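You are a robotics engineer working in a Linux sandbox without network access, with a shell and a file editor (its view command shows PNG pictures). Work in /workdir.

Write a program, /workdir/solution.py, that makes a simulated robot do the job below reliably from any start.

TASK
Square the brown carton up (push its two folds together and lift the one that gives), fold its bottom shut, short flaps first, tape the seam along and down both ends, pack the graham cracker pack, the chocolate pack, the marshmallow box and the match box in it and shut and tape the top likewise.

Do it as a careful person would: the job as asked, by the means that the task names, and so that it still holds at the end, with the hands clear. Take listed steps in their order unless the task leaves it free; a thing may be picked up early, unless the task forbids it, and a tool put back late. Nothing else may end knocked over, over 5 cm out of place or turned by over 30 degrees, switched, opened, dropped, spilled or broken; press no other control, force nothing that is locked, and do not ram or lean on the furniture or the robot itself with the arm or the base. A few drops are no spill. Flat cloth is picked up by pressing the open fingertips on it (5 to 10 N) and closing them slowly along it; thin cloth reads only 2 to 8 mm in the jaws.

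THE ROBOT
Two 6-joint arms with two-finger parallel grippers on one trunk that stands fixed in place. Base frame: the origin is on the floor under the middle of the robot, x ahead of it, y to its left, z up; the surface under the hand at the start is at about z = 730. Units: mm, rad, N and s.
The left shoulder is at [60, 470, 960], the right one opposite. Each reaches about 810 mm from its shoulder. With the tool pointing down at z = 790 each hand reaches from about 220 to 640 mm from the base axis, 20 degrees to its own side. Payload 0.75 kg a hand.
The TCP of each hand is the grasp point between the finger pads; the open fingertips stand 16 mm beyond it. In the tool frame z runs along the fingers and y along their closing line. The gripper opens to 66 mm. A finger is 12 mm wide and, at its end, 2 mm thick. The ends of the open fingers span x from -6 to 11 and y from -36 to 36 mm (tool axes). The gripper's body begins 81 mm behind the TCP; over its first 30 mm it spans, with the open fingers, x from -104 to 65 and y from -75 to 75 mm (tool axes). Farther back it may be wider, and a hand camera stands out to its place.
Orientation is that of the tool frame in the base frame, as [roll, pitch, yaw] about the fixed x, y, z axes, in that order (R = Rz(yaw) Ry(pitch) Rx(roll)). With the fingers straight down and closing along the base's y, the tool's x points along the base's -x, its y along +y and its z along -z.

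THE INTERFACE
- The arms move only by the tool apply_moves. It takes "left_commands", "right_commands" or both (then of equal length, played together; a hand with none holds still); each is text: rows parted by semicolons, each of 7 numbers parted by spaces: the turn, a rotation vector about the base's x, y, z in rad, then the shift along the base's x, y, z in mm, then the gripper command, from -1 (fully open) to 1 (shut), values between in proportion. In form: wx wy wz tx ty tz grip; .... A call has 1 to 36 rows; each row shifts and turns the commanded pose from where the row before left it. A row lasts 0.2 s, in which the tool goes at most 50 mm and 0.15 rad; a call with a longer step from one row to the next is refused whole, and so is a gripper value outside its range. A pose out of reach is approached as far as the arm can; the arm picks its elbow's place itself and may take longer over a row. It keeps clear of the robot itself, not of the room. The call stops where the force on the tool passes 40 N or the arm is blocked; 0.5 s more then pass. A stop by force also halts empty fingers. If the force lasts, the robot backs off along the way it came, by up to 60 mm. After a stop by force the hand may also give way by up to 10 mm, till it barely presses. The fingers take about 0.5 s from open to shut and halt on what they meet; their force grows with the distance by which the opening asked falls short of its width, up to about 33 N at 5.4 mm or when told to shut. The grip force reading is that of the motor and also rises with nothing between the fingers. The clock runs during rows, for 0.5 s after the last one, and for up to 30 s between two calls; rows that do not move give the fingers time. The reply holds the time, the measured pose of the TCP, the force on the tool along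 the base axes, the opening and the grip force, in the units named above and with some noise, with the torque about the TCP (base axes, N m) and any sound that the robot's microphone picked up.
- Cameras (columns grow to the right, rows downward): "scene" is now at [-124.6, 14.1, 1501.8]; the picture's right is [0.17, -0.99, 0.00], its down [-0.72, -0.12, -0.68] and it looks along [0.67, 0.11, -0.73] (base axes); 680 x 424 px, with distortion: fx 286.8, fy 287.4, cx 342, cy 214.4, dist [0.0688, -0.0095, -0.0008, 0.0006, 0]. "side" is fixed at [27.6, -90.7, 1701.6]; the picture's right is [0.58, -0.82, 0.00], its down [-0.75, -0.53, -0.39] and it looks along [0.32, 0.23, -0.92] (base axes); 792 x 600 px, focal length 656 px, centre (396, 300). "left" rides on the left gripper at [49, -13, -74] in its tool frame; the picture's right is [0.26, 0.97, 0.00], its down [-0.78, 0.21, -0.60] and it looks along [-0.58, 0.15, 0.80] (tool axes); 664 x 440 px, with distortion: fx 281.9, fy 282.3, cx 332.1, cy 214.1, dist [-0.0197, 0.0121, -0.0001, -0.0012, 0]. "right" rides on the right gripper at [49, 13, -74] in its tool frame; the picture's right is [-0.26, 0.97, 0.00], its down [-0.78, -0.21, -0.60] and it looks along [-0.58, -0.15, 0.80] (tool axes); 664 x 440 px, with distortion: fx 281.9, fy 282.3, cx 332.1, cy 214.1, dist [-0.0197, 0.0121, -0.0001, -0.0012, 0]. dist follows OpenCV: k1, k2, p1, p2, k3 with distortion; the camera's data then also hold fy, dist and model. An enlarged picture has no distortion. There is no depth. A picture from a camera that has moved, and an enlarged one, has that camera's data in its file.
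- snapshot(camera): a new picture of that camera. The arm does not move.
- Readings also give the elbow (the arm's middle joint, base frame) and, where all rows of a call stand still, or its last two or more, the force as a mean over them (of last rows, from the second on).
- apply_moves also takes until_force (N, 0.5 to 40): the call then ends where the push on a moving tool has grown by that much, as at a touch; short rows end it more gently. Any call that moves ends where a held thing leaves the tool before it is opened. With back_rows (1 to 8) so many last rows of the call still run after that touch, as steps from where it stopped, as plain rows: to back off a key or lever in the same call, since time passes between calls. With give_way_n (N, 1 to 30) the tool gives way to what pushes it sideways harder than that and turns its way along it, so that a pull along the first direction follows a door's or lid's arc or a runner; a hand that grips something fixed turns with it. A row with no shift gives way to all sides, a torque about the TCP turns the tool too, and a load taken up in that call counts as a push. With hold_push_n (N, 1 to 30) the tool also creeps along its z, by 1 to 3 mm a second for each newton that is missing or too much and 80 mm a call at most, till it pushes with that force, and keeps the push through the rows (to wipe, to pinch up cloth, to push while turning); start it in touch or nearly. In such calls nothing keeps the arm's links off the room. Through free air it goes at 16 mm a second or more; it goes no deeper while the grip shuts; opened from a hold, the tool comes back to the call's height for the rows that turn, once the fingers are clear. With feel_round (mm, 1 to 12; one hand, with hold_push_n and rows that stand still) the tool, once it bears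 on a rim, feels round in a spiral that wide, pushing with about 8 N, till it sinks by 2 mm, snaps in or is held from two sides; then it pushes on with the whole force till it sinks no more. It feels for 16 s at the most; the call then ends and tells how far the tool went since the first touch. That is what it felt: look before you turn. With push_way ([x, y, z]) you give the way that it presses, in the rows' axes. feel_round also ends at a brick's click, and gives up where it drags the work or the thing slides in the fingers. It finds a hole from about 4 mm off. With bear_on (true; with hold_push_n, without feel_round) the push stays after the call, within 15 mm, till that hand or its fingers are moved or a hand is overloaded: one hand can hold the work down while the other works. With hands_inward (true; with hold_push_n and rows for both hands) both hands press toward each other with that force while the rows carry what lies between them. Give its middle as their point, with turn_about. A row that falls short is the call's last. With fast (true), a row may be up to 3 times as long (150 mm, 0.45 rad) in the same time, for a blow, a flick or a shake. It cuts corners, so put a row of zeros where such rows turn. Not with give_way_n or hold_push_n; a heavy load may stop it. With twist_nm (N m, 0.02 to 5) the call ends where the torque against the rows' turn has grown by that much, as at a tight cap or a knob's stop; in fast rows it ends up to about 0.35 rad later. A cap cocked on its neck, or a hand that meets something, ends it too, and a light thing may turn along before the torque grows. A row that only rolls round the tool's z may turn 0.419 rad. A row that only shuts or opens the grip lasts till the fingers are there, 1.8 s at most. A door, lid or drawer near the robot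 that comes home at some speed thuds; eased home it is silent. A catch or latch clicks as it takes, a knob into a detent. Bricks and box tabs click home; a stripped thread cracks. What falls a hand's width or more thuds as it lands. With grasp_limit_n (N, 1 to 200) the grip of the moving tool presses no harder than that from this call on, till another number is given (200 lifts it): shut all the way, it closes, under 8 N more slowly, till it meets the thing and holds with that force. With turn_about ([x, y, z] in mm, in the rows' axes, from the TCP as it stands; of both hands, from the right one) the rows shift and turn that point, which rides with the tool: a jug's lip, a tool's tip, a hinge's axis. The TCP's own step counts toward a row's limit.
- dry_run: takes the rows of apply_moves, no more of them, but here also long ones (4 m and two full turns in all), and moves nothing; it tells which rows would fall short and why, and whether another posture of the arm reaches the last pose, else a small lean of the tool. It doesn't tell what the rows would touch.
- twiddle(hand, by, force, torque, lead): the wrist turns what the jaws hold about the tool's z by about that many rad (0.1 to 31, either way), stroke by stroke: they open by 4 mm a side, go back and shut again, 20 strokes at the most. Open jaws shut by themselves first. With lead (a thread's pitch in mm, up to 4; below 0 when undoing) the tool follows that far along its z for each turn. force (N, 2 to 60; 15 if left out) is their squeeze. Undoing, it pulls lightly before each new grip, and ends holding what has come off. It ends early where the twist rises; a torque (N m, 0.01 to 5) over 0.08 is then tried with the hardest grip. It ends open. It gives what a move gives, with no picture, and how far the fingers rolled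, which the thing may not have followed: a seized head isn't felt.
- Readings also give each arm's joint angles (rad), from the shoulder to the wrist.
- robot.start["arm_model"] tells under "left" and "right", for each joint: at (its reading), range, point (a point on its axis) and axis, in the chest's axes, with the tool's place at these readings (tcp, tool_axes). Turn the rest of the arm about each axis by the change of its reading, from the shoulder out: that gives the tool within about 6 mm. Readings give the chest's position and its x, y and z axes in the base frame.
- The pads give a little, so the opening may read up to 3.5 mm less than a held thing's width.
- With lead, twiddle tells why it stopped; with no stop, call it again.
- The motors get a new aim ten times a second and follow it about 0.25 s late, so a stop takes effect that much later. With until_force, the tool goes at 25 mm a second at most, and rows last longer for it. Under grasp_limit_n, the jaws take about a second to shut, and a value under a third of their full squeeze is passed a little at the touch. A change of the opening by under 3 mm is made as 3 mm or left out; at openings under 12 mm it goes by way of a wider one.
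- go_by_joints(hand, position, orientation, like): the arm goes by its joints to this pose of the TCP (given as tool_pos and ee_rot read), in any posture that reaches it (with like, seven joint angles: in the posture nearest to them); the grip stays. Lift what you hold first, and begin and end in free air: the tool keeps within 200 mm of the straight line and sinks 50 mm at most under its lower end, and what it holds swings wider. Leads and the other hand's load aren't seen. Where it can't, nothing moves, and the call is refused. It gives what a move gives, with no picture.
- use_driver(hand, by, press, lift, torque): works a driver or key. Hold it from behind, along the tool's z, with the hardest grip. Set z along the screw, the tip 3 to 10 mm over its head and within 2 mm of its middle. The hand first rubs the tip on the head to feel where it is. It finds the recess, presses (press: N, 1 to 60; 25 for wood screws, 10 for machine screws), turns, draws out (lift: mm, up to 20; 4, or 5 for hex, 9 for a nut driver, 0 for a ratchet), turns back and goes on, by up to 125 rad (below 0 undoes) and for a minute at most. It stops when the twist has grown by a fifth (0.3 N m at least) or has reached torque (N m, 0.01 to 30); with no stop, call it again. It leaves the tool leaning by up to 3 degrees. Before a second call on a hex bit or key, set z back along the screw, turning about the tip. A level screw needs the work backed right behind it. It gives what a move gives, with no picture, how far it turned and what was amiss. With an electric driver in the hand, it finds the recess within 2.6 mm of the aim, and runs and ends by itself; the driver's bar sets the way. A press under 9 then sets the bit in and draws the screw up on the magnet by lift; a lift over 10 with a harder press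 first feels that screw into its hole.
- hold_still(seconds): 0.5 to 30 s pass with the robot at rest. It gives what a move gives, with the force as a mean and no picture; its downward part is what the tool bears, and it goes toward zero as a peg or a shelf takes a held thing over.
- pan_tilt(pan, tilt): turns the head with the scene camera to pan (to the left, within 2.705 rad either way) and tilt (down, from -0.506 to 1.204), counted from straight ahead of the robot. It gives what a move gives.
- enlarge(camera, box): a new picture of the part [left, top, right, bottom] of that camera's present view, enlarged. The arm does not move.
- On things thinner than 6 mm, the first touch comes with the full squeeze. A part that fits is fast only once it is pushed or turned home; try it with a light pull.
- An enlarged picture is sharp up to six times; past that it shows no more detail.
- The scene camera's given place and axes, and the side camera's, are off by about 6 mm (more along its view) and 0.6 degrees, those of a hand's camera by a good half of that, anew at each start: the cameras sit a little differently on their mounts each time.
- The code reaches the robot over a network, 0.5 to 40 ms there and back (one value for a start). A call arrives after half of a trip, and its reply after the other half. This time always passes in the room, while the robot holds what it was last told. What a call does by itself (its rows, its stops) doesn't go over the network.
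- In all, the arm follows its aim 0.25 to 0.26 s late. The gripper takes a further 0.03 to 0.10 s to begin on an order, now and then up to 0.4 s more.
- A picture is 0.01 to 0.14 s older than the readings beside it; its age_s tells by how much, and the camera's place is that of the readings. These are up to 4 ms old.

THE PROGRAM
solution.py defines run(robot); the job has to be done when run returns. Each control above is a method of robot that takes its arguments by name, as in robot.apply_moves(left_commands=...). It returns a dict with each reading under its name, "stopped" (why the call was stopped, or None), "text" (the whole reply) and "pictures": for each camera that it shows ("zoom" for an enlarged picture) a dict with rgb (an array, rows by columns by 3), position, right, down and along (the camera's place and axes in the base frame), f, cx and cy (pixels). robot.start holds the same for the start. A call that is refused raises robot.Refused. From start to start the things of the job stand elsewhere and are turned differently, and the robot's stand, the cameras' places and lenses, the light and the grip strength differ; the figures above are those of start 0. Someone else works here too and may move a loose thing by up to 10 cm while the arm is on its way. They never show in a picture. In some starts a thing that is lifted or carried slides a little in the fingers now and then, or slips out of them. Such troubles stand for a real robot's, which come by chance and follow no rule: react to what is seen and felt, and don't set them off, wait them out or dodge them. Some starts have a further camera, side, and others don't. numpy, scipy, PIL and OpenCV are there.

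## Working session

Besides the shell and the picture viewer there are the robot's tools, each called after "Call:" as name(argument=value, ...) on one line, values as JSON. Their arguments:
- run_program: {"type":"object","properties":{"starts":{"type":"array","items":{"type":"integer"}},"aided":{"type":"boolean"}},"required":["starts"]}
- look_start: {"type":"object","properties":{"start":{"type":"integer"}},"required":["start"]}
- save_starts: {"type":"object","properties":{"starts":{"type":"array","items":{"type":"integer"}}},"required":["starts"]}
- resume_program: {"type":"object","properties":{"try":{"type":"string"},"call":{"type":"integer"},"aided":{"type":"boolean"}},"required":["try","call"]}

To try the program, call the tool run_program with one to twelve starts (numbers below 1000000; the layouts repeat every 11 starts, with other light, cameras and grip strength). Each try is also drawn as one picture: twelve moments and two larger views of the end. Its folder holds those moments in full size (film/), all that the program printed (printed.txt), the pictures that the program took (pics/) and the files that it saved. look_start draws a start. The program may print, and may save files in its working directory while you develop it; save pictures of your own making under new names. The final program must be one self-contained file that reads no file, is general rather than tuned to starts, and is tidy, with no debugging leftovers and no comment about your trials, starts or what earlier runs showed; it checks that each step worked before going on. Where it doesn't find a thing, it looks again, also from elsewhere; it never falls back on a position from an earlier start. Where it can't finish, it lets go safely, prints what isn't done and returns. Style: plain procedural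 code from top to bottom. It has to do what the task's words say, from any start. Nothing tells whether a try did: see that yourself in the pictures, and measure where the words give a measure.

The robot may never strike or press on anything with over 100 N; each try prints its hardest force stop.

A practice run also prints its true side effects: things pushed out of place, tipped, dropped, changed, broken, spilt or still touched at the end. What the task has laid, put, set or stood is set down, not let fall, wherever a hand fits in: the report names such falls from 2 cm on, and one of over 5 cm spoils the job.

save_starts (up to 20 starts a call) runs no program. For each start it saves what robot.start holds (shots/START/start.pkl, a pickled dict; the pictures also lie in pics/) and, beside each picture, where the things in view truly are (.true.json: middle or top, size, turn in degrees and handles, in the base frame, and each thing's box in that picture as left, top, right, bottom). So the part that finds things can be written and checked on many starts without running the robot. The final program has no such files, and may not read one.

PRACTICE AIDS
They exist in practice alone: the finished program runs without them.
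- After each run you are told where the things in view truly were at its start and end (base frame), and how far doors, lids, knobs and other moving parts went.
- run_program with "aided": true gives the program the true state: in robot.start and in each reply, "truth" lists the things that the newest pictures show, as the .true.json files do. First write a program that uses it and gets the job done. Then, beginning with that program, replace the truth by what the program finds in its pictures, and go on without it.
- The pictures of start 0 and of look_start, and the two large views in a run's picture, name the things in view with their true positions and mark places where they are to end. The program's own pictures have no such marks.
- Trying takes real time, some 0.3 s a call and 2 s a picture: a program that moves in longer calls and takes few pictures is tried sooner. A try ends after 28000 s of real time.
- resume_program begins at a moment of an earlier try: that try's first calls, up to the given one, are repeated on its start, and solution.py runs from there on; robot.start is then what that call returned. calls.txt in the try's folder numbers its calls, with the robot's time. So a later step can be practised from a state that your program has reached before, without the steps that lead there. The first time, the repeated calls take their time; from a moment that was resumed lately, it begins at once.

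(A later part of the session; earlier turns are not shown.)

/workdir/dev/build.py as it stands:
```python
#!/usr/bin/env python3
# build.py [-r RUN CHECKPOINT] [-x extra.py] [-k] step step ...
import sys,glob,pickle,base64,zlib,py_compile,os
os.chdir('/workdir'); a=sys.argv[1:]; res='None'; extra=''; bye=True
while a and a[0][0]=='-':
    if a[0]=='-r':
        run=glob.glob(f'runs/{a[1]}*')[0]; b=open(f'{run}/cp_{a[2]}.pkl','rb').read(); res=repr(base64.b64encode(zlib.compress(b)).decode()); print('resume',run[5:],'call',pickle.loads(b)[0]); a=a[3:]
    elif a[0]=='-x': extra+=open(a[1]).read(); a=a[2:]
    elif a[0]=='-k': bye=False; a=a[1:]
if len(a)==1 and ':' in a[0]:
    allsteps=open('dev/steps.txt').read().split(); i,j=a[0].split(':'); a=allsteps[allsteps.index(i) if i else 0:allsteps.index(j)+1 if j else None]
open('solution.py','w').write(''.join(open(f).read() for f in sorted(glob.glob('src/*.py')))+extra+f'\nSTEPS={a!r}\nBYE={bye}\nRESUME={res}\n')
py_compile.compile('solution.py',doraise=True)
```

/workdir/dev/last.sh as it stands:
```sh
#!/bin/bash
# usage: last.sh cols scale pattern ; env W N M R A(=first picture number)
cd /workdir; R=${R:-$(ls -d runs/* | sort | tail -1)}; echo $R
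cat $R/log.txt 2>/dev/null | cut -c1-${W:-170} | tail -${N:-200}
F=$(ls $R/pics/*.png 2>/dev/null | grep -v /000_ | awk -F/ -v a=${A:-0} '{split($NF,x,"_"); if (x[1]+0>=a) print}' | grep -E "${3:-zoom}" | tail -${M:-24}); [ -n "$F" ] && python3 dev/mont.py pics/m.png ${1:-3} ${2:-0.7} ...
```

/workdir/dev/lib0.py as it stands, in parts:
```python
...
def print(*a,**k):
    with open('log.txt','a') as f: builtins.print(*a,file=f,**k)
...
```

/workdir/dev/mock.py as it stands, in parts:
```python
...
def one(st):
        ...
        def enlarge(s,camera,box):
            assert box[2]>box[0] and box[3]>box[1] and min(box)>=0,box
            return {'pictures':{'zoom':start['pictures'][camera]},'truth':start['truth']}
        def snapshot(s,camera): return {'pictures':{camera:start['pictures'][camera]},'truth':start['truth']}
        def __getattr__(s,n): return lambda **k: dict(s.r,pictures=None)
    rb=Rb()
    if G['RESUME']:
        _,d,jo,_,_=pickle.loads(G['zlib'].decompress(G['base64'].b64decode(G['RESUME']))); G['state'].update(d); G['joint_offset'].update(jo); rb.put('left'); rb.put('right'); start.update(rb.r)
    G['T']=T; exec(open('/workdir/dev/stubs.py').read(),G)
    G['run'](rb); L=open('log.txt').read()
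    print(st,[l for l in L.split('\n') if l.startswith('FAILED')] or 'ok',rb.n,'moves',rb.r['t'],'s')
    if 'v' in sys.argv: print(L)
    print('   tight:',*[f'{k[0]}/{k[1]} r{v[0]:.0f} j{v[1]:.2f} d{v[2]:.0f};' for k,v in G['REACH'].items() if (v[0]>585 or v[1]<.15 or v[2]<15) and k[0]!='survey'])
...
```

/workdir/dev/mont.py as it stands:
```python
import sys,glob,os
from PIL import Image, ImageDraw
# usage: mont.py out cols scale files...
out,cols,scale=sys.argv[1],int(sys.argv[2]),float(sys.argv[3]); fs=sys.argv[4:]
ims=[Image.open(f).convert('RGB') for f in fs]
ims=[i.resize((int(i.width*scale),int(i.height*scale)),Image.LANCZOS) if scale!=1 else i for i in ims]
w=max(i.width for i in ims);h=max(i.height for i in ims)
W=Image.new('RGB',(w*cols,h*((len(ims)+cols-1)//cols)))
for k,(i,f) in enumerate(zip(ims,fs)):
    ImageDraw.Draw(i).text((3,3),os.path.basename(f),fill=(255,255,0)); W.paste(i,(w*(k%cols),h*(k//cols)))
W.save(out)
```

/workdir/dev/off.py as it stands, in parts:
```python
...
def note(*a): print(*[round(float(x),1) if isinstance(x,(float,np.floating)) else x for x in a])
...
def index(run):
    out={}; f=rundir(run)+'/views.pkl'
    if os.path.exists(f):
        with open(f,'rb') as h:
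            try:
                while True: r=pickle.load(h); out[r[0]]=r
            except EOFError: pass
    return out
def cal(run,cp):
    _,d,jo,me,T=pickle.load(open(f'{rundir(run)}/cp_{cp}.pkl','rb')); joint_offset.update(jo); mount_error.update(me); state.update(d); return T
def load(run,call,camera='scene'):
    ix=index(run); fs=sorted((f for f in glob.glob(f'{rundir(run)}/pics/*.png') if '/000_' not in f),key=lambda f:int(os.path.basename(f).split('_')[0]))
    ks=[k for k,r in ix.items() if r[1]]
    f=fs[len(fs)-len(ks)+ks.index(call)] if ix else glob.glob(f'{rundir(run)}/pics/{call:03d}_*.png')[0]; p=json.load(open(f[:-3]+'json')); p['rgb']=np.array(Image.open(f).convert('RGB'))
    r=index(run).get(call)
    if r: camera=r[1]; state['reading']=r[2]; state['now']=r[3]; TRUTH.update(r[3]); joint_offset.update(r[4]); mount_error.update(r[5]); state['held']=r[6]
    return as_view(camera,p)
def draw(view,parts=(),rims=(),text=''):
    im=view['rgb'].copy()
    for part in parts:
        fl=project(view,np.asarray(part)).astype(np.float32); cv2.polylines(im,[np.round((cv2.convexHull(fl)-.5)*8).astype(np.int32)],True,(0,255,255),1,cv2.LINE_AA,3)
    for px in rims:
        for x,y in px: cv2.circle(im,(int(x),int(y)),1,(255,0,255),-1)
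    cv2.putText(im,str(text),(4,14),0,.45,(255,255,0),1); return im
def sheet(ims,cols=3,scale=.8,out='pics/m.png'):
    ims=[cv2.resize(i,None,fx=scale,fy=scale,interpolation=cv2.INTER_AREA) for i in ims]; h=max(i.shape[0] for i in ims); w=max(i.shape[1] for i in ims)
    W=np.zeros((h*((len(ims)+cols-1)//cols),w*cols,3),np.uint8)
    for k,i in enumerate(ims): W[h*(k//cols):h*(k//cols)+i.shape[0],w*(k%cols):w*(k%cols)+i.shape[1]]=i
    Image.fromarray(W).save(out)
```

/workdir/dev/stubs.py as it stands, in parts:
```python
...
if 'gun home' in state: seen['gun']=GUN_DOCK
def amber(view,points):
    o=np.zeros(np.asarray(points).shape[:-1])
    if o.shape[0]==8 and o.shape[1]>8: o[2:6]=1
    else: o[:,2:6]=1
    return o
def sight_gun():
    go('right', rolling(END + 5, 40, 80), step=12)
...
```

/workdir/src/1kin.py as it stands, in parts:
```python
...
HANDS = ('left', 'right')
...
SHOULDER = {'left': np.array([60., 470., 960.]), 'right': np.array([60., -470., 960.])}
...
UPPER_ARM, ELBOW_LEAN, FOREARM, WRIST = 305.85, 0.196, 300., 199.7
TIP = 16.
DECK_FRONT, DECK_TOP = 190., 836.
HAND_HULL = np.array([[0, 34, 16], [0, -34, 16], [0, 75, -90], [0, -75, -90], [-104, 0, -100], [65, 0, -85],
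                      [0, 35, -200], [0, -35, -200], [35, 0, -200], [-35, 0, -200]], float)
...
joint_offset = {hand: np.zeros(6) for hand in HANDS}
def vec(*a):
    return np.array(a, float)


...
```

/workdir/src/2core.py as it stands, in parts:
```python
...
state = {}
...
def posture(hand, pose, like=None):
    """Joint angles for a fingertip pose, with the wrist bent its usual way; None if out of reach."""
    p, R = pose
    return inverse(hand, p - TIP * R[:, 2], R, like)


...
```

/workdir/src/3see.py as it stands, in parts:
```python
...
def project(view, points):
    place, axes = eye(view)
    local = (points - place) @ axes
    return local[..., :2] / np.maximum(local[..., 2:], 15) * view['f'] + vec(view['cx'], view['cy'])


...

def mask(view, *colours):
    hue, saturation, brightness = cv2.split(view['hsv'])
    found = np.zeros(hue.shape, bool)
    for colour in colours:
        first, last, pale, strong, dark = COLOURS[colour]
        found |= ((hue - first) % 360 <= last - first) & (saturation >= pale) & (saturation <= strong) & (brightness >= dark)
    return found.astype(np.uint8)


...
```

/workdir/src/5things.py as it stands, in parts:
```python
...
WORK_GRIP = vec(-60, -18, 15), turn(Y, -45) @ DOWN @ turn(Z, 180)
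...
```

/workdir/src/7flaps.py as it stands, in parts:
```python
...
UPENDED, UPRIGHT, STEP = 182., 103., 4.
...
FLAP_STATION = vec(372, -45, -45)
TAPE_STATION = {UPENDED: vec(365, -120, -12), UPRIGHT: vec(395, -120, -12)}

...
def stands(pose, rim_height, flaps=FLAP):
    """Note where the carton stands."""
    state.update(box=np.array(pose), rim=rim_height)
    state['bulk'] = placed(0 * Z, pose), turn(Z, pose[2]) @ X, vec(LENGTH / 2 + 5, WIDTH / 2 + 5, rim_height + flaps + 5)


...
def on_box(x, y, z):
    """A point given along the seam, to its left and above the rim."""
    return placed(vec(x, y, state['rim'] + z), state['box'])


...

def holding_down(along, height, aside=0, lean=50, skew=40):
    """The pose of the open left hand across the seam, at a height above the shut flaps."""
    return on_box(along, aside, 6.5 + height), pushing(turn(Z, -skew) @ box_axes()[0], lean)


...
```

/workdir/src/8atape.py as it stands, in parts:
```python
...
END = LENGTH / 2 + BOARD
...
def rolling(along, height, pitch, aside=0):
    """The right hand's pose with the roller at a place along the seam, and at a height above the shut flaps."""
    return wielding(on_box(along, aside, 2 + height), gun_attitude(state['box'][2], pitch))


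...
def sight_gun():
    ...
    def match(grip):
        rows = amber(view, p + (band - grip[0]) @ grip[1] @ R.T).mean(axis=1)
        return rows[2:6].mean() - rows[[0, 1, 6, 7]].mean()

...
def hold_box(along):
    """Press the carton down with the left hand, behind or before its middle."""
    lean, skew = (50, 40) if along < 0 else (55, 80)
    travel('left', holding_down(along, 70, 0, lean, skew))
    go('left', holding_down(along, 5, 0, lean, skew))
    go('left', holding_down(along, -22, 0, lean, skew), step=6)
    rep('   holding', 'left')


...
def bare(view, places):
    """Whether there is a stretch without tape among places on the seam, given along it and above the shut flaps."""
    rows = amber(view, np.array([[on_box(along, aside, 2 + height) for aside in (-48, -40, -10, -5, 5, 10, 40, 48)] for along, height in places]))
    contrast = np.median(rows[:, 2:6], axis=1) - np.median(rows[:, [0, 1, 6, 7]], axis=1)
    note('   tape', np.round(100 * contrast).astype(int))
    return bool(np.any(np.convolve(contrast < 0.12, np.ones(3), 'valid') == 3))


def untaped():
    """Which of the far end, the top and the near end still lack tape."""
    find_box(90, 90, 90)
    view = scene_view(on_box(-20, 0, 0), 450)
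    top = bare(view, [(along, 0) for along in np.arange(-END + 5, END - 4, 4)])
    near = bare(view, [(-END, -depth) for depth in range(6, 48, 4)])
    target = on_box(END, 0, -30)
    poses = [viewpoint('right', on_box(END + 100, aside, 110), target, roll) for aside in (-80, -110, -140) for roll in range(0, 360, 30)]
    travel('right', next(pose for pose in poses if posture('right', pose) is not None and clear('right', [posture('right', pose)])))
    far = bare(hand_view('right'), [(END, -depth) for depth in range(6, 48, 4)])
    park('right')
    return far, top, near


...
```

```bash
cd /workdir; W=230 M=4 dev/last.sh 4 0.55
```

```text
runs/087_start8
== tape_seam call 213 t 405.7
   locate scene red [ 465.2 -457.9   56.3] [0.4 0.4 0.4] 400 [93.  1.]
   locate right red [ 469.4 -451.9   55.3] [0.5 0.4 0.2] 197 [74.  1.]
   locate right red [ 465.9 -456.5   55.2] [0.3 0.3 0.4] 184 [73.  4.]
   locate right red [ 467.2 -455.7   55.6] [0.4 0.3 0.3] 170 [77.  0.]
   took r tip[ 447.1 -516.4  744.2] err[-1.  -1.1 -0.8] F[ 2. -1.  3.] gap22
   gun [ 467.2 -455.7   55.6] ([469.0, -459.0, 759.0], 55.0, 0)
   swung 1.8 score 66
   box [ 359.8 -127.3   -5.8   90.    89.2   90.3] [1.8 0.5 0.4 5.  3.1 2.1] 126 491 1 true [364.0, -123.0] -6 bbf=90 fbf=90 lbf=90 lw=90 rbf=90 rw=90
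    sighted read 117 -11 40 p80 true 115 -6 42 p81 tq 0.20 gap 21.8 box [ 4.  5. -0.]
    free read 141 1 -52 p85 true 139 8 -50 p86 tq 0.06 gap 21.8 box [ 4.  5. -0.]
    press read 128 -3 -54 p84 true None tq -0.51 gap 21.8 box [ 4.  5. -0.]
    press read 126 -3 -54 p84 true None tq -0.58 gap 21.8 box [ 4.  5. -0.]
    press read 123 -4 -54 p84 true None tq -0.59 gap 22.0 box [ 4.  5. -0.]
    press read 119 -6 -54 p83 true None tq -0.78 gap 22.0 box [ 4.  5. -0.]
    up read 116 -8 -8 p83 true 133 4 -9 p79 tq -0.90 gap 22.4 box [ 4.  6. -0.] rip, rip
   swung -0.8 score 63
   box [ 360.  -126.4   -5.7   90.    89.2   90.8] [1.8 0.5 0.4 5.  4.3 3.1] 123 464 1 true [364.0, -122.0] -6 bbf=90 fbf=90 lbf=90 lw=90 rbf=90 rw=90
    sighted read 121 7 40 p80 true 126 10 40 p79 tq 0.16 gap 21.8 box [ 4.  5. -0.]
    down 2 read 98 3 12 p78 true 100 5 12 p78 tq 0.22 gap 21.8 box [ 3.  6. -0.] rip
    back read 106 4 12 p78 true 110 5 12 p78 tq 0.15 gap 21.8 box [ 3.  6. -0.]
    top read 52 1 12 p73 true 54 3 12 p73 tq -0.26 gap 21.8 box [ 3.  6. -0.] rip, rip, rip
   box [ 363.5 -124.    -6.4   90.    92.6   92.3] [0.7 0.5 0.3 5.  4.3 4.9] 160 452 0 true [364.0, -121.0] -6 bbf=90 fbf=90 lbf=90 lw=90 rbf=90 rw=90
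    top read -116 0 10 p64 true -111 1 11 p63 tq -0.47 gap 21.8 box [-1.  3.  0.] rip, rip, rip, rip, rip, rip rip, rip
   holding l tip[ 394.  -132.6  920.2] err[ 0.7 -5.2 23.7] F[ 1. -2. 12.] gap66
    free read -142 -0 -12 p22 true -142 1 -15 p24 tq 0.55 gap 21.8 box [0. 3. 0.]
    press read -132 -0 -12 p23 true None tq 0.37 gap 21.8 box [0. 3. 0.]
    press read -131 1 -11 p23 true None tq 0.57 gap 21.8 box [0. 3. 0.]
    press read -130 1 -9 p23 true None tq 0.63 gap 21.8 box [0. 3. 0.]
    press read -128 3 -8 p24 true None tq 0.79 gap 21.8 box [0. 3. 0.]
    press read -128 3 -8 p24 true None tq 0.82 gap 22.0 box [0. 3. 0.] rip
    pressed read -125 4 -5 p24 true -131 6 -16 p28 tq 0.96 gap 22.0 box [0. 3. 0.]
    down read -123 3 -44 p24 true -131 4 -57 p29 tq 0.99 gap 22.2 box [0. 3. 0.] rip
   box [ 362.6 -124.4   -6.9   89.9   92.6   92.6] [1.1 0.6 0.4 5.  3.6 3.2] 145 461 1 true [364.0, -121.0] -6 bbf=90 rbf=90
   tape [49 44 40 39 39 39 39 38 38 39 38 38 38 38 38 37 37 38 37 37 37 37 38 37 37 37 37 38 37 38 37 37 36 37 37 37 36 37 36 36 36 36 36 36 36 36 36 36 36 35 36 35 35 34 36 38 54]
   tape [42 42 41 41 41 42 44 45 44 45 44]
   tape [10 11  9 10 12 11 11 11 13 12 13]
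   untaped (True, False, False)
== end call 327 t 598.1
```

View /workdir/pics/m.png

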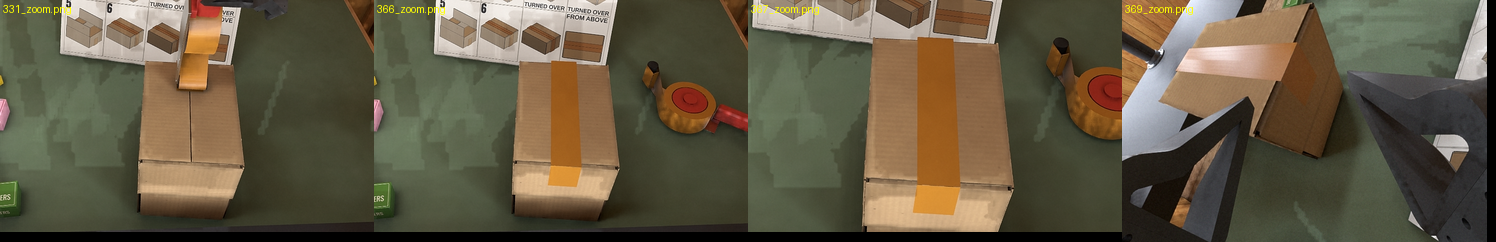

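```bash
cd /workdir; cat > /tmp/t1.py <<'E'
exec(open('/workdir/dev/off.py').read())
cal('087','tape_seam'); ix=index('087'); calls=[k for k,r in ix.items() if r[1]]
v=load('087',calls[-1]); P=np.array([[on_box(END,a,2-d) for a in (-60,-48,-36,-18,-10,0,10,18,36,48,60)] for d in (10,30,50,65)]); px=project(v,P).astype(int)
rgb=cv2.GaussianBlur(v['rgb'].astype(np.float32),(0,0),1.5)
for r in px:
    print(rgb[r[:,1],r[:,0]].T.round()); print((v['hsv'][r[:,1],r[:,0]]*[1,100,100]).T.round())
sheet([draw(v,rims=[px.reshape(-1,2)])],1,1.3)
E
python3 -W ignore /tmp/t1.py
```

```text
[[ 82.  84.  88.  98.  98. 100. 103. 102.  96.  97. 100.]
 [ 56.  57.  60.  58.  57.  59.  61.  60.  65.  65.  66.]
 [ 30.  32.  34.  28.  27.  27.  28.  27.  35.  34.  36.]]
[[30. 31. 29. 26. 26. 28. 28. 27. 30. 30. 30.]
 [61. 60. 59. 71. 72. 73. 72. 72. 62. 64. 63.]
 [32. 32. 34. 38. 37. 38. 39. 39. 37. 37. 39.]]
[[ 84.  84.  86.  97.  99. 101. 102. 103.  94.  96.  98.]
 [ 57.  57.  58.  59.  59.  59.  60.  60.  64.  66.  65.]
 [ 31.  31.  32.  29.  26.  26.  26.  27.  34.  35.  35.]]
[[31. 30. 30. 28. 27. 27. 28. 26. 31. 32. 30.]
 [63. 61. 62. 69. 72. 72. 73. 72. 63. 63. 64.]
 [32. 32. 33. 37. 38. 39. 39. 40. 36. 36. 38.]]
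[[ 86.  84.  88.  92.  98.  99. 101. 101.  98.  98.  96.]
 [ 59.  57.  60.  56.  58.  58.  59.  58.  67.  67.  65.]
 [ 32.  31.  34.  24.  24.  25.  25.  22.  36.  37.  35.]]
[[31. 30. 29. 28. 29. 28. 27. 28. 31. 31. 31.]
 [62. 63. 60. 73. 74. 73. 74. 78. 62. 60. 62.]
 [33. 31. 34. 36. 38. 38. 38. 38. 38. 37. 36.]]
[[ 86.  85.  86.  86.  88.  92.  94.  96. 100.  98.  98.]
 [ 58.  58.  59.  57.  59.  62.  64.  64.  68.  67.  67.]
 [ 31.  31.  32.  31.  32.  33.  34.  35.  38.  37.  37.]]
[[30. 31. 30. 29. 31. 30. 31. 30. 30. 30. 31.]
 [63. 62. 62. 64. 63. 62. 62. 61. 60. 60. 60.]
 [33. 32. 33. 33. 33. 35. 36. 37. 39. 37. 38.]]
```

View /workdir/pics/m.png

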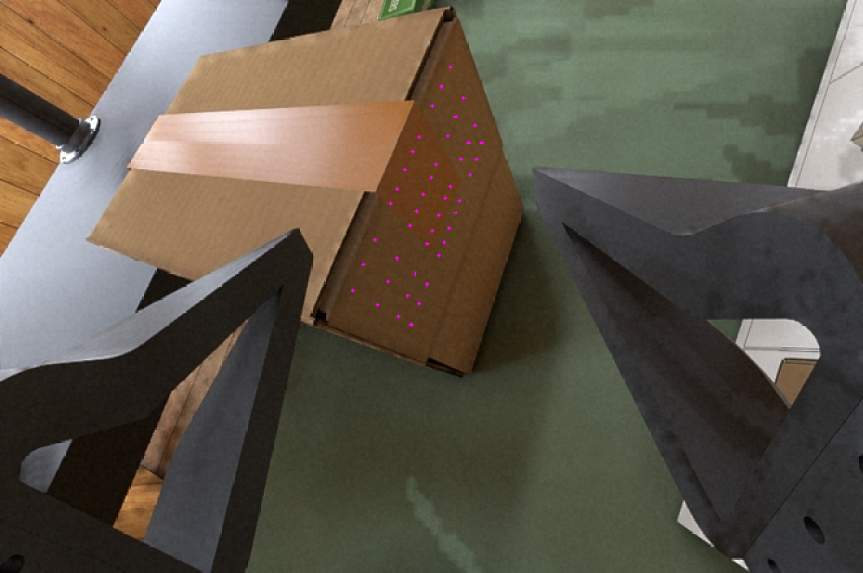

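```bash
cd /workdir; python3 - <<'E'
s=open('src/8atape.py').read()
a=s.index("def amber("); b=s.index("def sight_gun")
s=s[:a]+s[b:]
s=s.replace("""        rows = amber(view, p + (band - grip[0]) @ grip[1] @ R.T).mean(axis=1)
""","""        hue, saturation, _ = sample(view, 'hsv', p + (band - grip[0]) @ grip[1] @ R.T).T
        rows = (saturation * (np.abs(hue - 30) < 15)).mean(axis=0)
""")
a=s.index("    rows = amber(view, np.array([[on_box"); b=s.index("def untaped")
s=s[:a]+'''    points = np.array([[[on_box(along, middle + aside, 2 + height) for aside in range(-9, 10, 2)] for along, height in places]
                       for middle in (-45, 0, 45)])
    right, seam, left = np.log(10 + np.median(sample(view, 'rgb', points), axis=2))
    contrast = np.min([np.linalg.norm(seam - card, axis=1) for card in (left, right, (left + right) / 2)], axis=0)
    note('   tape', np.round(100 * contrast).astype(int))
    return bool(np.any(np.convolve(contrast < 0.08, np.ones(3), 'valid') == 3))


'''+s[b:]
open('src/8atape.py','w').write(s)
s=open('src/3see.py').read()
s=s.replace("def mask(view, *colours):",'''def sample(view, kind, points):
    """A picture's colours, as 'rgb' or 'hsv', at points."""
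    pixels = np.clip(project(view, points), 0, np.array(view[kind].shape[1::-1]) - 1).astype(int)
    return view[kind][pixels[..., 1], pixels[..., 0]]


def mask(view, *colours):''')
open('src/3see.py','w').write(s)
s=open('dev/stubs.py').read(); a=s.index("def amber"); b=s.index("def sight_gun"); open('dev/stubs.py','w').write(s[:a]+"def bare(*a): return False\n"+s[b:])
E
cat > /tmp/t1.py <<'E'
exec(open('/workdir/dev/off.py').read())
cal('087','tape_seam'); ix=index('087'); calls=[k for k,r in ix.items() if r[1]]
v=load('087',calls[-1]); bare(v,[(END,-d) for d in range(6,80,4)])
v=load('087',calls[-2]); bare(v,[(-END,-d) for d in range(6,80,4)]); bare(v,[(a,0) for a in range(-112,112,8)])
for h in HANDS: joint_offset[h]=np.zeros(6)
def why(hand,pose,like=None):
    p,R=pose; p=p-TIP*R[:,2]; d=np.linalg.norm(p-WRIST*R[:,2]-SHOULDER[hand]); hull=p+HAND_HULL@R.T
    q=posture(hand,pose,like)
    return 'r%.0f d%.0f %s'%(d,np.maximum(hull[:,0]-DECK_FRONT,hull[:,2]-DECK_TOP).min(),None if q is None else np.round(q,2).tolist())
for st in ((395,-120,-12),(395,-100,-12),(390,-100,-20)):
    stands(vec(*st),UPRIGHT); print(st)
    for a in ((-45,75,25),(-45,-20,0),(30,-20,0,55,80),(30,70,0,55,80)): print('  hold',a,why('left',holding_down(*a)))
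    state['held']=WORK_GRIP
    for a in ((END+24,25,85),(END+5,40,80),(END+22,-52,85),(-END-30,25,45),(-END-30,0,26),(-END-22,-10,26),(-END+10,-34,26),(-END-30,-45,29),(-END-30,60,60,-120)): print('  gun',a,why('right',rolling(*a)))
E
python3 -W ignore /tmp/t1.py
```

```text
   tape [19 18 17 22 21 26 20 23 21 23 24 26 27 11  4  5  0  3  2]
   tape [63 65 66 66 67 69 84 89 87 89 91 89 89 86 22  4  4  5  5]
   tape [92 85 81 83 79 78 74 72 71 73 73 73 75 75 75 79 75 77 79 79 78 76 76 75 71 72 72 69]
(395, -120, -12)
  hold (-45, 75, 25) r477 d94 [-1.14, 0.52, 1.52, 0.66, 0.3, -0.79]
  hold (-45, -20, 0) r489 d52 [-1.17, 0.75, 1.46, 1.23, 0.21, -1.4]
  hold (30, -20, 0, 55, 80) r560 d162 [-0.85, 1.02, 0.98, -1.11, 0.68, 1.5]
  hold (30, 70, 0, 55, 80) r565 d162 [-0.85, 0.88, 0.94, -0.94, 0.77, 1.27]
  gun (142.5, 25, 85) r547 d296 [0.39, 0.45, 1.08, 0.65, 1.13, -1.14]
  gun (123.5, 40, 80) r519 d293 [0.46, 0.29, 1.28, 0.61, 1.01, -1.16]
  gun (140.5, -52, 85) r514 d265 [0.39, 0.47, 1.31, 0.74, 0.94, -1.33]
  gun (-148.5, 25, 45) r346 d165 [1.78, -0.1, 2.12, -1.24, 0.9, 0.8]
  gun (-148.5, 0, 26) r343 d82 [1.99, 0.24, 2.14, -1.5, 1.2, 1.09]
  gun (-140.5, -10, 26) r336 d72 [1.97, 0.26, 2.16, -1.53, 1.18, 1.14]
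  gun (-108.5, -34, 26) r317 d48 [1.88, 0.29, 2.24, -1.64, 1.13, 1.25]
  gun (-148.5, -45, 29) r333 d50 [1.96, 0.31, 2.17, -1.54, 1.14, 1.24]
  gun (-148.5, 60, 60, -120) r303 d233 [1.63, -0.67, 2.29, -0.74, 0.91, 0.33]
(395, -100, -12)
  hold (-45, 75, 25) r460 d94 [-1.12, 0.47, 1.61, 0.71, 0.26, -0.83]
  hold (-45, -20, 0) r470 d52 [-1.16, 0.7, 1.56, 1.47, 0.19, -1.63]
  hold (30, -20, 0, 55, 80) r545 d162 [-0.82, 0.96, 1.1, -1.18, 0.67, 1.61]
  hold (30, 70, 0, 55, 80) r550 d162 [-0.82, 0.81, 1.06, -1.0, 0.76, 1.36]
  gun (142.5, 25, 85) r554 d296 [0.43, 0.48, 1.03, 0.63, 1.13, -1.1]
  gun (123.5, 40, 80) r527 d293 [0.5, 0.33, 1.23, 0.58, 1.0, -1.11]
  gun (140.5, -52, 85) r522 d265 [0.43, 0.5, 1.26, 0.72, 0.93, -1.28]
  gun (-148.5, 25, 45) r363 d165 [1.76, -0.04, 2.05, -1.24, 0.9, 0.79]
  gun (-148.5, 0, 26) r361 d82 [1.96, 0.29, 2.06, -1.5, 1.19, 1.06]
  gun (-140.5, -10, 26) r355 d72 [1.95, 0.3, 2.09, -1.53, 1.17, 1.1]
  gun (-108.5, -34, 26) r336 d48 [1.87, 0.33, 2.16, -1.64, 1.12, 1.22]
  gun (-148.5, -45, 29) r351 d50 [1.94, 0.35, 2.1, -1.55, 1.13, 1.2]
  gun (-148.5, 60, 60, -120) r314 d233 [1.62, -0.6, 2.25, -0.75, 0.88, 0.35]
(390, -100, -20)
  hold (-45, 75, 25) r453 d107 [-1.07, 0.45, 1.65, 0.09, 0.17, -0.1]
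  hold (-45, -20, 0) r460 d52 [-1.11, 0.68, 1.61, 2.02, 0.05, -2.06]
  hold (30, -20, 0, 55, 80) r563 d169 [-0.81, 1.03, 0.96, -1.11, 0.83, 1.6]
  hold (30, 70, 0, 55, 80) r567 d169 [-0.81, 0.89, 0.92, -0.98, 0.92, 1.39]
  gun (142.5, 25, 85) r526 d296 [0.43, 0.35, 1.24, 0.59, 0.99, -1.02]
  gun (123.5, 40, 80) r503 d274 [0.51, 0.23, 1.38, 0.5, 0.88, -0.97]
  gun (140.5, -52, 85) r491 d249 [0.43, 0.39, 1.45, 0.7, 0.79, -1.2]
  gun (-148.5, 25, 45) r413 d165 [1.76, 0.13, 1.84, -1.18, 1.03, 0.79]
  gun (-148.5, 0, 26) r424 d82 [1.92, 0.45, 1.79, -1.4, 1.27, 0.95]
  gun (-140.5, -10, 26) r417 d72 [1.9, 0.46, 1.82, -1.42, 1.25, 0.99]
  gun (-108.5, -34, 26) r396 d48 [1.84, 0.46, 1.91, -1.5, 1.19, 1.09]
  gun (-148.5, -45, 29) r414 d50 [1.9, 0.49, 1.83, -1.42, 1.21, 1.07]
  gun (-148.5, 60, 60, -120) r347 d233 [1.73, -0.41, 2.12, -0.88, 1.02, 0.61]
```

```bash
cd /workdir; sed -i 's/UPRIGHT: vec(395, -120, -12)/UPRIGHT: vec(400, -115, -12)/; s/aside=0, lean=50, skew=40/aside=0, lean=42, skew=40/' src/7flaps.py; sed -i 's/lean, skew = (50, 40) if/lean, skew = (42, 40) if/' src/8atape.py; python3 dev/build.py survey make_room square stand_up fold_flaps tape_seam "stands(FLAP_STATION,UPRIGHT)" fold_flaps tape_seam; python3 -W ignore dev/mock.py 8; cat dev/two.py | head -70; ls runs/079_start10/pics | tr '\n' ' '; cat runs/079_start10/log.txt | cut -c1-170 | grep -v "^ *right" | tail -48
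```

```text
8 ok 274 moves 734.2 s
   tight: fold_short/r r588 j0.27 d204; untaped/r r602 j0.04 d201;
SIDE={'left':Y,'right':-Y}
def wall_pose(hand,stage,half,sign,press,single):
    """stage: middle, unit from the left wall to the right wall, line of the two fingertips"""
    middle,across,line=stage
    inward=across if hand=='left' else -across
    w=-SIDE[hand]+0.6*inward-1.4*Z
    z=leaning(-SIDE[hand],68)
    R=(frame(z,np.cross(z,X)) if SINGLE==0 else frame(z,X*(1 if hand=='left' else -1))) if single else frame(w-line*(w@line),sign*line)
    return middle-inward*(half+5.5*abs(R[:,0]@inward)-press),R
def lag(across): return (aim('left')[0]-tip('left')-aim('right')[0]+tip('right'))@across
def carry(stages,half,single=(),squeeze=9,look=None):
    signs={}; starts={}
    for h in HANDS:
        best=None
        for s in (1,-1):
            path=[wall_pose(h,st,half,s,0,h in single) for st in stages]; first=wall_pose(h,stages[0],half,s,-15,h in single); first=(first[0]+110*Z+90*SIDE[h],first[1])
            q=posture(h,first)
            pl=None if q is None else plan({h:path},20,{h:q})
            if pl:
                c=np.abs(np.array(pl[h])[:,5]).max()+(0 if path[-1][1][2,0]<0.3 else 1)
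                if best is None or c<best[0]: best=(c,s,first)
        if best is None: raise Trouble('cannot carry '+h)
        signs[h]=best[1]; state[h]['gap']=0 if h in single else 66; starts[h]=best[2]; log(h,best[:2])
    swing(**starts)
    both=lambda sts,press:{h:[wall_pose(h,st,half,signs[h],press,h in single) for st in sts] for h in HANDS}
    move(**{h:(p[0][0]+50*SIDE[h],p[0][1]) for h,p in both(stages[:1],-15).items()},step=25); move(**both(stages[:1],-12),step=12); settle(*HANDS)
    press=-12
    while press<20:
        press+=np.clip((squeeze-lag(stages[0][1]))/2,1,3); move(**both(stages[:1],press),step=4)
        if lag(stages[0][1])>squeeze-1.5 or MOCK() and press>0: break
    log('press',press,lag(stages[0][1])); rep('left'); rep('right')
    if look: look()
    if FINE:
        m,a,l=stages[0]
        B=both(stages[:1],press)
        for dl,dr in ((20*Z,0),(40*Z,0),(40*Z,20*Z),(40*Z,40*Z),(60*Z,60*Z),(0,0),(25*X,25*X),(0,0)):
            move(left=(B['left'][0][0]+dl,B['left'][0][1]),right=(B['right'][0][0]+dr,B['right'][0][1]),step=6); rep('left'); rep('right'); dsnap('scene'); brief()
        raise Trouble('fine')
    for k in range(1,len(stages),3):
        move(**both(stages[k:k+3],press),step=12); st=stages[k:k+3][-1]; log('lag %.1f'%lag(st[1]),force('left'),force('right'))
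        press+=np.clip((squeeze-lag(st[1]))/3,-2,2)
        if look: look()
    move(**both(stages[-1:],press-16),step=4)
    move(**{h:[(aim(h)[0]+10*Z+70*SIDE[h],aim(h)[1]),(aim(h)[0]+130*Z+130*SIDE[h]-20*X,aim(h)[1])] for h in HANDS})
def stand_up(C,e,n,goal=vec(355,-50,0),yaw1=-42):
    K0=np.column_stack([e,n,Z]); grip=vec(0,0,22); c0=C+83*Z
    yaw0=np.degrees(np.arctan2(e[1],e[0])); st=[]
    def stage(c,K): st.append((c+K@grip,K[:,0],K[:,2]))
    stage(c0,K0); stage(c0+30*Z,K0)
    up=vec(*goal[:2],905)
    for t in np.linspace(0,1,7): stage(c0+(up-c0)*min(1,.55+t),turn(Z,yaw0+(-75-yaw0)*t)@turn(X,-90*t))
    for t in np.linspace(0,1,4)[1:]: stage(up-25*t*Z,turn(Z,-75+(yaw1+75)*t)@turn(X,-90))
    stage(vec(*goal[:2],TABLE+131),turn(Z,yaw1)@turn(X,-90))
    carry(st,115,['left'],squeeze=SQ,look=lambda:dlook((400,-50,850),260))
def turn_round(c,yaw0,goal=vec(375,-70,0),yaw1=0):
    st=[]
    def stage(c,z,yaw): K=turn(Z,yaw); st.append((vec(*c[:2],TABLE+z),-K[:,1],K[:,0]))
    stage(c,130,yaw0)
    for t in np.linspace(0,1,5): stage(c+(goal-c)*t,155,yaw0+(yaw1-yaw0)*t)
    stage(goal,130,yaw1)
    carry(st,80+3,['right'],look=lambda:dlook((400,-50,850),260))
353_zoom.json 353_zoom.png 373_scene.json 373_scene.png 374_zoom.json 374_zoom.png 377_zoom.json 377_zoom.png 379_zoom.json 379_zoom.png 381_zoom.json 381_zoom.png 384_zoom.json 384_zoom.png 386_zoom.json 386_zoom.png 401_zoom.json 401_zoom.png 405_zoom.json 405_zoom.png 407_zoom.json 407_zoom.png 409_zoom.json 409_zoom.png 412_zoom.json 412_zoom.png 414_zoom.json 414_zoom.png 428_zoom.json 428_zoom.png 431_zoom.json 431_zoom.png 433_zoom.json 433_zoom.png 435_zoom.json 435_zoom.png 438_zoom.json 438_zoom.png 440_zoom.json 440_zoom.png 442_zoom.json 442_zoom.png  r tip[ 372.5 -127.8  871.1] err[ 1.2 -7.1 -3.9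] F[ -5.  -10.3  -0.2] gap0.0 
   T 0.7 half 80.7 C[384, 41, 873] yaw175 tilt90 bbf=90 fbf=90 lbf=90 rbf=90 lw=91
1.0 half 81.1 l tip[389.1  87.3 873.2] err[ 4.1  6.3 -4.8] F[ 5.1  2.2 -2.6] gap0.0 
 r tip[387.8 -88.1 870.9] err[ 2.8 -7.  -4.1] F[ -4.2 -10.4  -1. ] gap0.0 
   T 1.0 half 81.1 C[386, 82, 873] yaw179 tilt90 bbf=90 fbf=90 lbf=90 rbf=90 lw=91
down l tip[390.9  88.1 859.6] err[5.9 6.9 2.6] F[-1.4  9.5  8. ] gap0.0 
 r tip[389.3 -86.9 857.5] err[ 4.3 -5.6  0.5] F[-2.1 -9.   8.4] gap0.0 
   T down C[386, 82, 861] yaw180 tilt90 bbf=90 fbf=90 lbf=90 rbf=90 lw=91
free l tip[384.7 125.4 858.6] err[-0.3  0.4 -1.4] F[ 4.6 -3.6 -1.2] gap0.0 
 r tip[ 386.4 -124.5  860.4] err[1.4 0.5 0.4] F[ 4.5  3.8 -0.7] gap0.0 
   T free C[386, 82, 861] yaw180 tilt90 bbf=90 fbf=90 rbf=90 lbf=90 lw=91
clamped l tip[388.9  85.5 856.6] err[3.9 7.5 0.6] F[-7.8 14.2  2.5] gap0.0 
 r tip[387.3 -86.7 853.8] err[ 2.3 -8.7 -2.2] F[ -7.9 -15.    2. ] gap0.0 
   T clamped C[389, 82, 861] yaw180 tilt90 bbf=90 fbf=90 lbf=90 rbf=90 lw=91
0.3 half 78.0 l tip[391.8  87.7 910.5] err[ 6.8  9.7 -4.5] F[ 6.1  3.  -2. ] gap0.0 
 r tip[389.8 -86.5 907.2] err[ 4.8 -8.5 -4.8] F[ 5.7 -3.1 -0.6] gap0.0 
   T 0.3 half 78.0 C[387, 83, 919] yaw179 tilt90 bbf=90 fbf=90 lbf=90 rbf=90 lw=91
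0.7 half 80.6 l tip[392.   91.8 907.6] err[ 7.  11.2 -7.4] F[ 4.9  6.  -1.8] gap0.0 
 r tip[391.5 -90.9 906.1] err[  6.5 -10.3  -5.9] F[ 4.5 -5.7 -1.1] gap0.0 
   T 0.7 half 80.6 C[379, 81, 918] yaw179 tilt90 bbf=90 fbf=90 lbf=90 rbf=90 lw=91
1.0 half 83.6 l tip[396.7  99.9 905.1] err[11.7 16.3 -9.9] F[ 2.2 13.5 -0.9] gap0.0 
 r tip[395.5 -95.8 909.2] err[ 10.5 -12.2  -2.8] F[  0.8 -13.1   3.6] gap0.0 
   T 1.0 half 83.6 C[377, 79, 917] yaw112 tilt92 bbf=90 fbf=90 lbf=90 rbf=90 lw=91
down l tip[396.  102.2 839.4] err[11.  15.6 -6.1] F[ 0.6 11.6  2.1] gap0.0 
 r tip[392.6 -96.2 845.2] err[ 7.6 -9.6 -0.3] F[ -1.9 -10.1   5.2] gap0.0 
   T down C[373, 78, 851] yaw121 tilt92 bbf=90 fbf=90 lbf=90 rbf=90 lw=91
free l tip[386.9 124.3 848. ] err[ 1.9 -0.7 -0.5] F[ 2.7 -3.5 -3.1] gap0.0 
 r tip[ 386.6 -124.3  850. ] err[1.6 0.7 1.5] F[ 3.2  4.1 -3.1] gap0.0 
   T free C[367, 76, 849] yaw90 tilt91 bbf=90 fbf=90 lbf=90 rbf=90 lw=91
clamped l tip[391.2  93.7 903.9] err[6.2 5.7 5.9] F[-0.8 22.5 15.8] gap0.0 
 r tip[390.3 -97.6 900.6] err[ 5.3 -9.6  2.6] F[-10.6 -27.8   5.3] gap0.0 
   T clamped C[394, 77, 851] yaw-171 tilt91 bbf=90 lbf=90 fbf=90 lw=91 ltf=8 rbf=90
0.3 half 88.0 l tip[382.3  97.7 917.5] err[ 7.3  9.7 -5.5] F[ 8.8  5.7 -0.3] gap0.0 
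 r tip[376.1 -94.2 913.9] err[ 1.1 -6.2 -6.1] F[ 3.2 -5.4 -1.4] gap0.0 
   T 0.3 half 88.0 C[410, 80, 876] yaw-4 tilt82 bbf=90 lbf=90 fbf=90 lw=91 rbf=90
0.7 half 89.5 l tip[372.7  99.7 921.4] err[ 7.7 10.2 -1.6] F[6.7 6.8 1.5] gap0.0 
 r tip[367.2 -97.5 909.6] err[  2.2  -8.1 -10.4] F[ 2.7 -5.4 -3.5] gap0.0 
   T 0.7 half 89.5 C[409, 82, 902] yaw0 tilt80 bbf=90 fbf=90 lw=91 rbf=90
1.0 half 92.1 l tip[363.4 100.7 923.8] err[8.4 8.6 0.8] F[ 0.7 11.   6. ] gap0.0 
 r tip[ 361.8 -103.7  910.1] err[  6.8 -11.6  -9.9] F[ 1.9 -9.9  0.2] gap0.0 
   T 1.0 half 92.1 C[399, 77, 933] yaw0 tilt81 bbf=90 fbf=90 lw=91 rbf=90
down l tip[363.8 102.5 786.3] err[8.8 7.4 1.3] F[-1.4 13.2  7. ] gap0.0 
 r tip[ 360.6 -105.6  777.7] err[  5.6 -10.5  -7.3] F[ -1.6 -14.5   1.4] gap0.0 
   T down C[394, 74, 796] yaw0 tilt79 bbf=90 fbf=90 lw=91 rbf=90
free l tip[356.3 122.9 788.7] err[ 1.3 -2.1  0.7] F[ 1.9 -3.4 -3.9] gap0.0 
 r tip[ 357.1 -122.3  789.9] err[2.1 2.7 1.9] F[ 0.8  4.2 -5. ] gap0.0 
   T free C[392, 74, 782] yaw2 tilt90 bbf=90 fbf=90 lw=91 rbf=90
   T end C[392, 74, 782] yaw2 tilt90 bbf=90 fbf=90 lw=91 rbf=90
```

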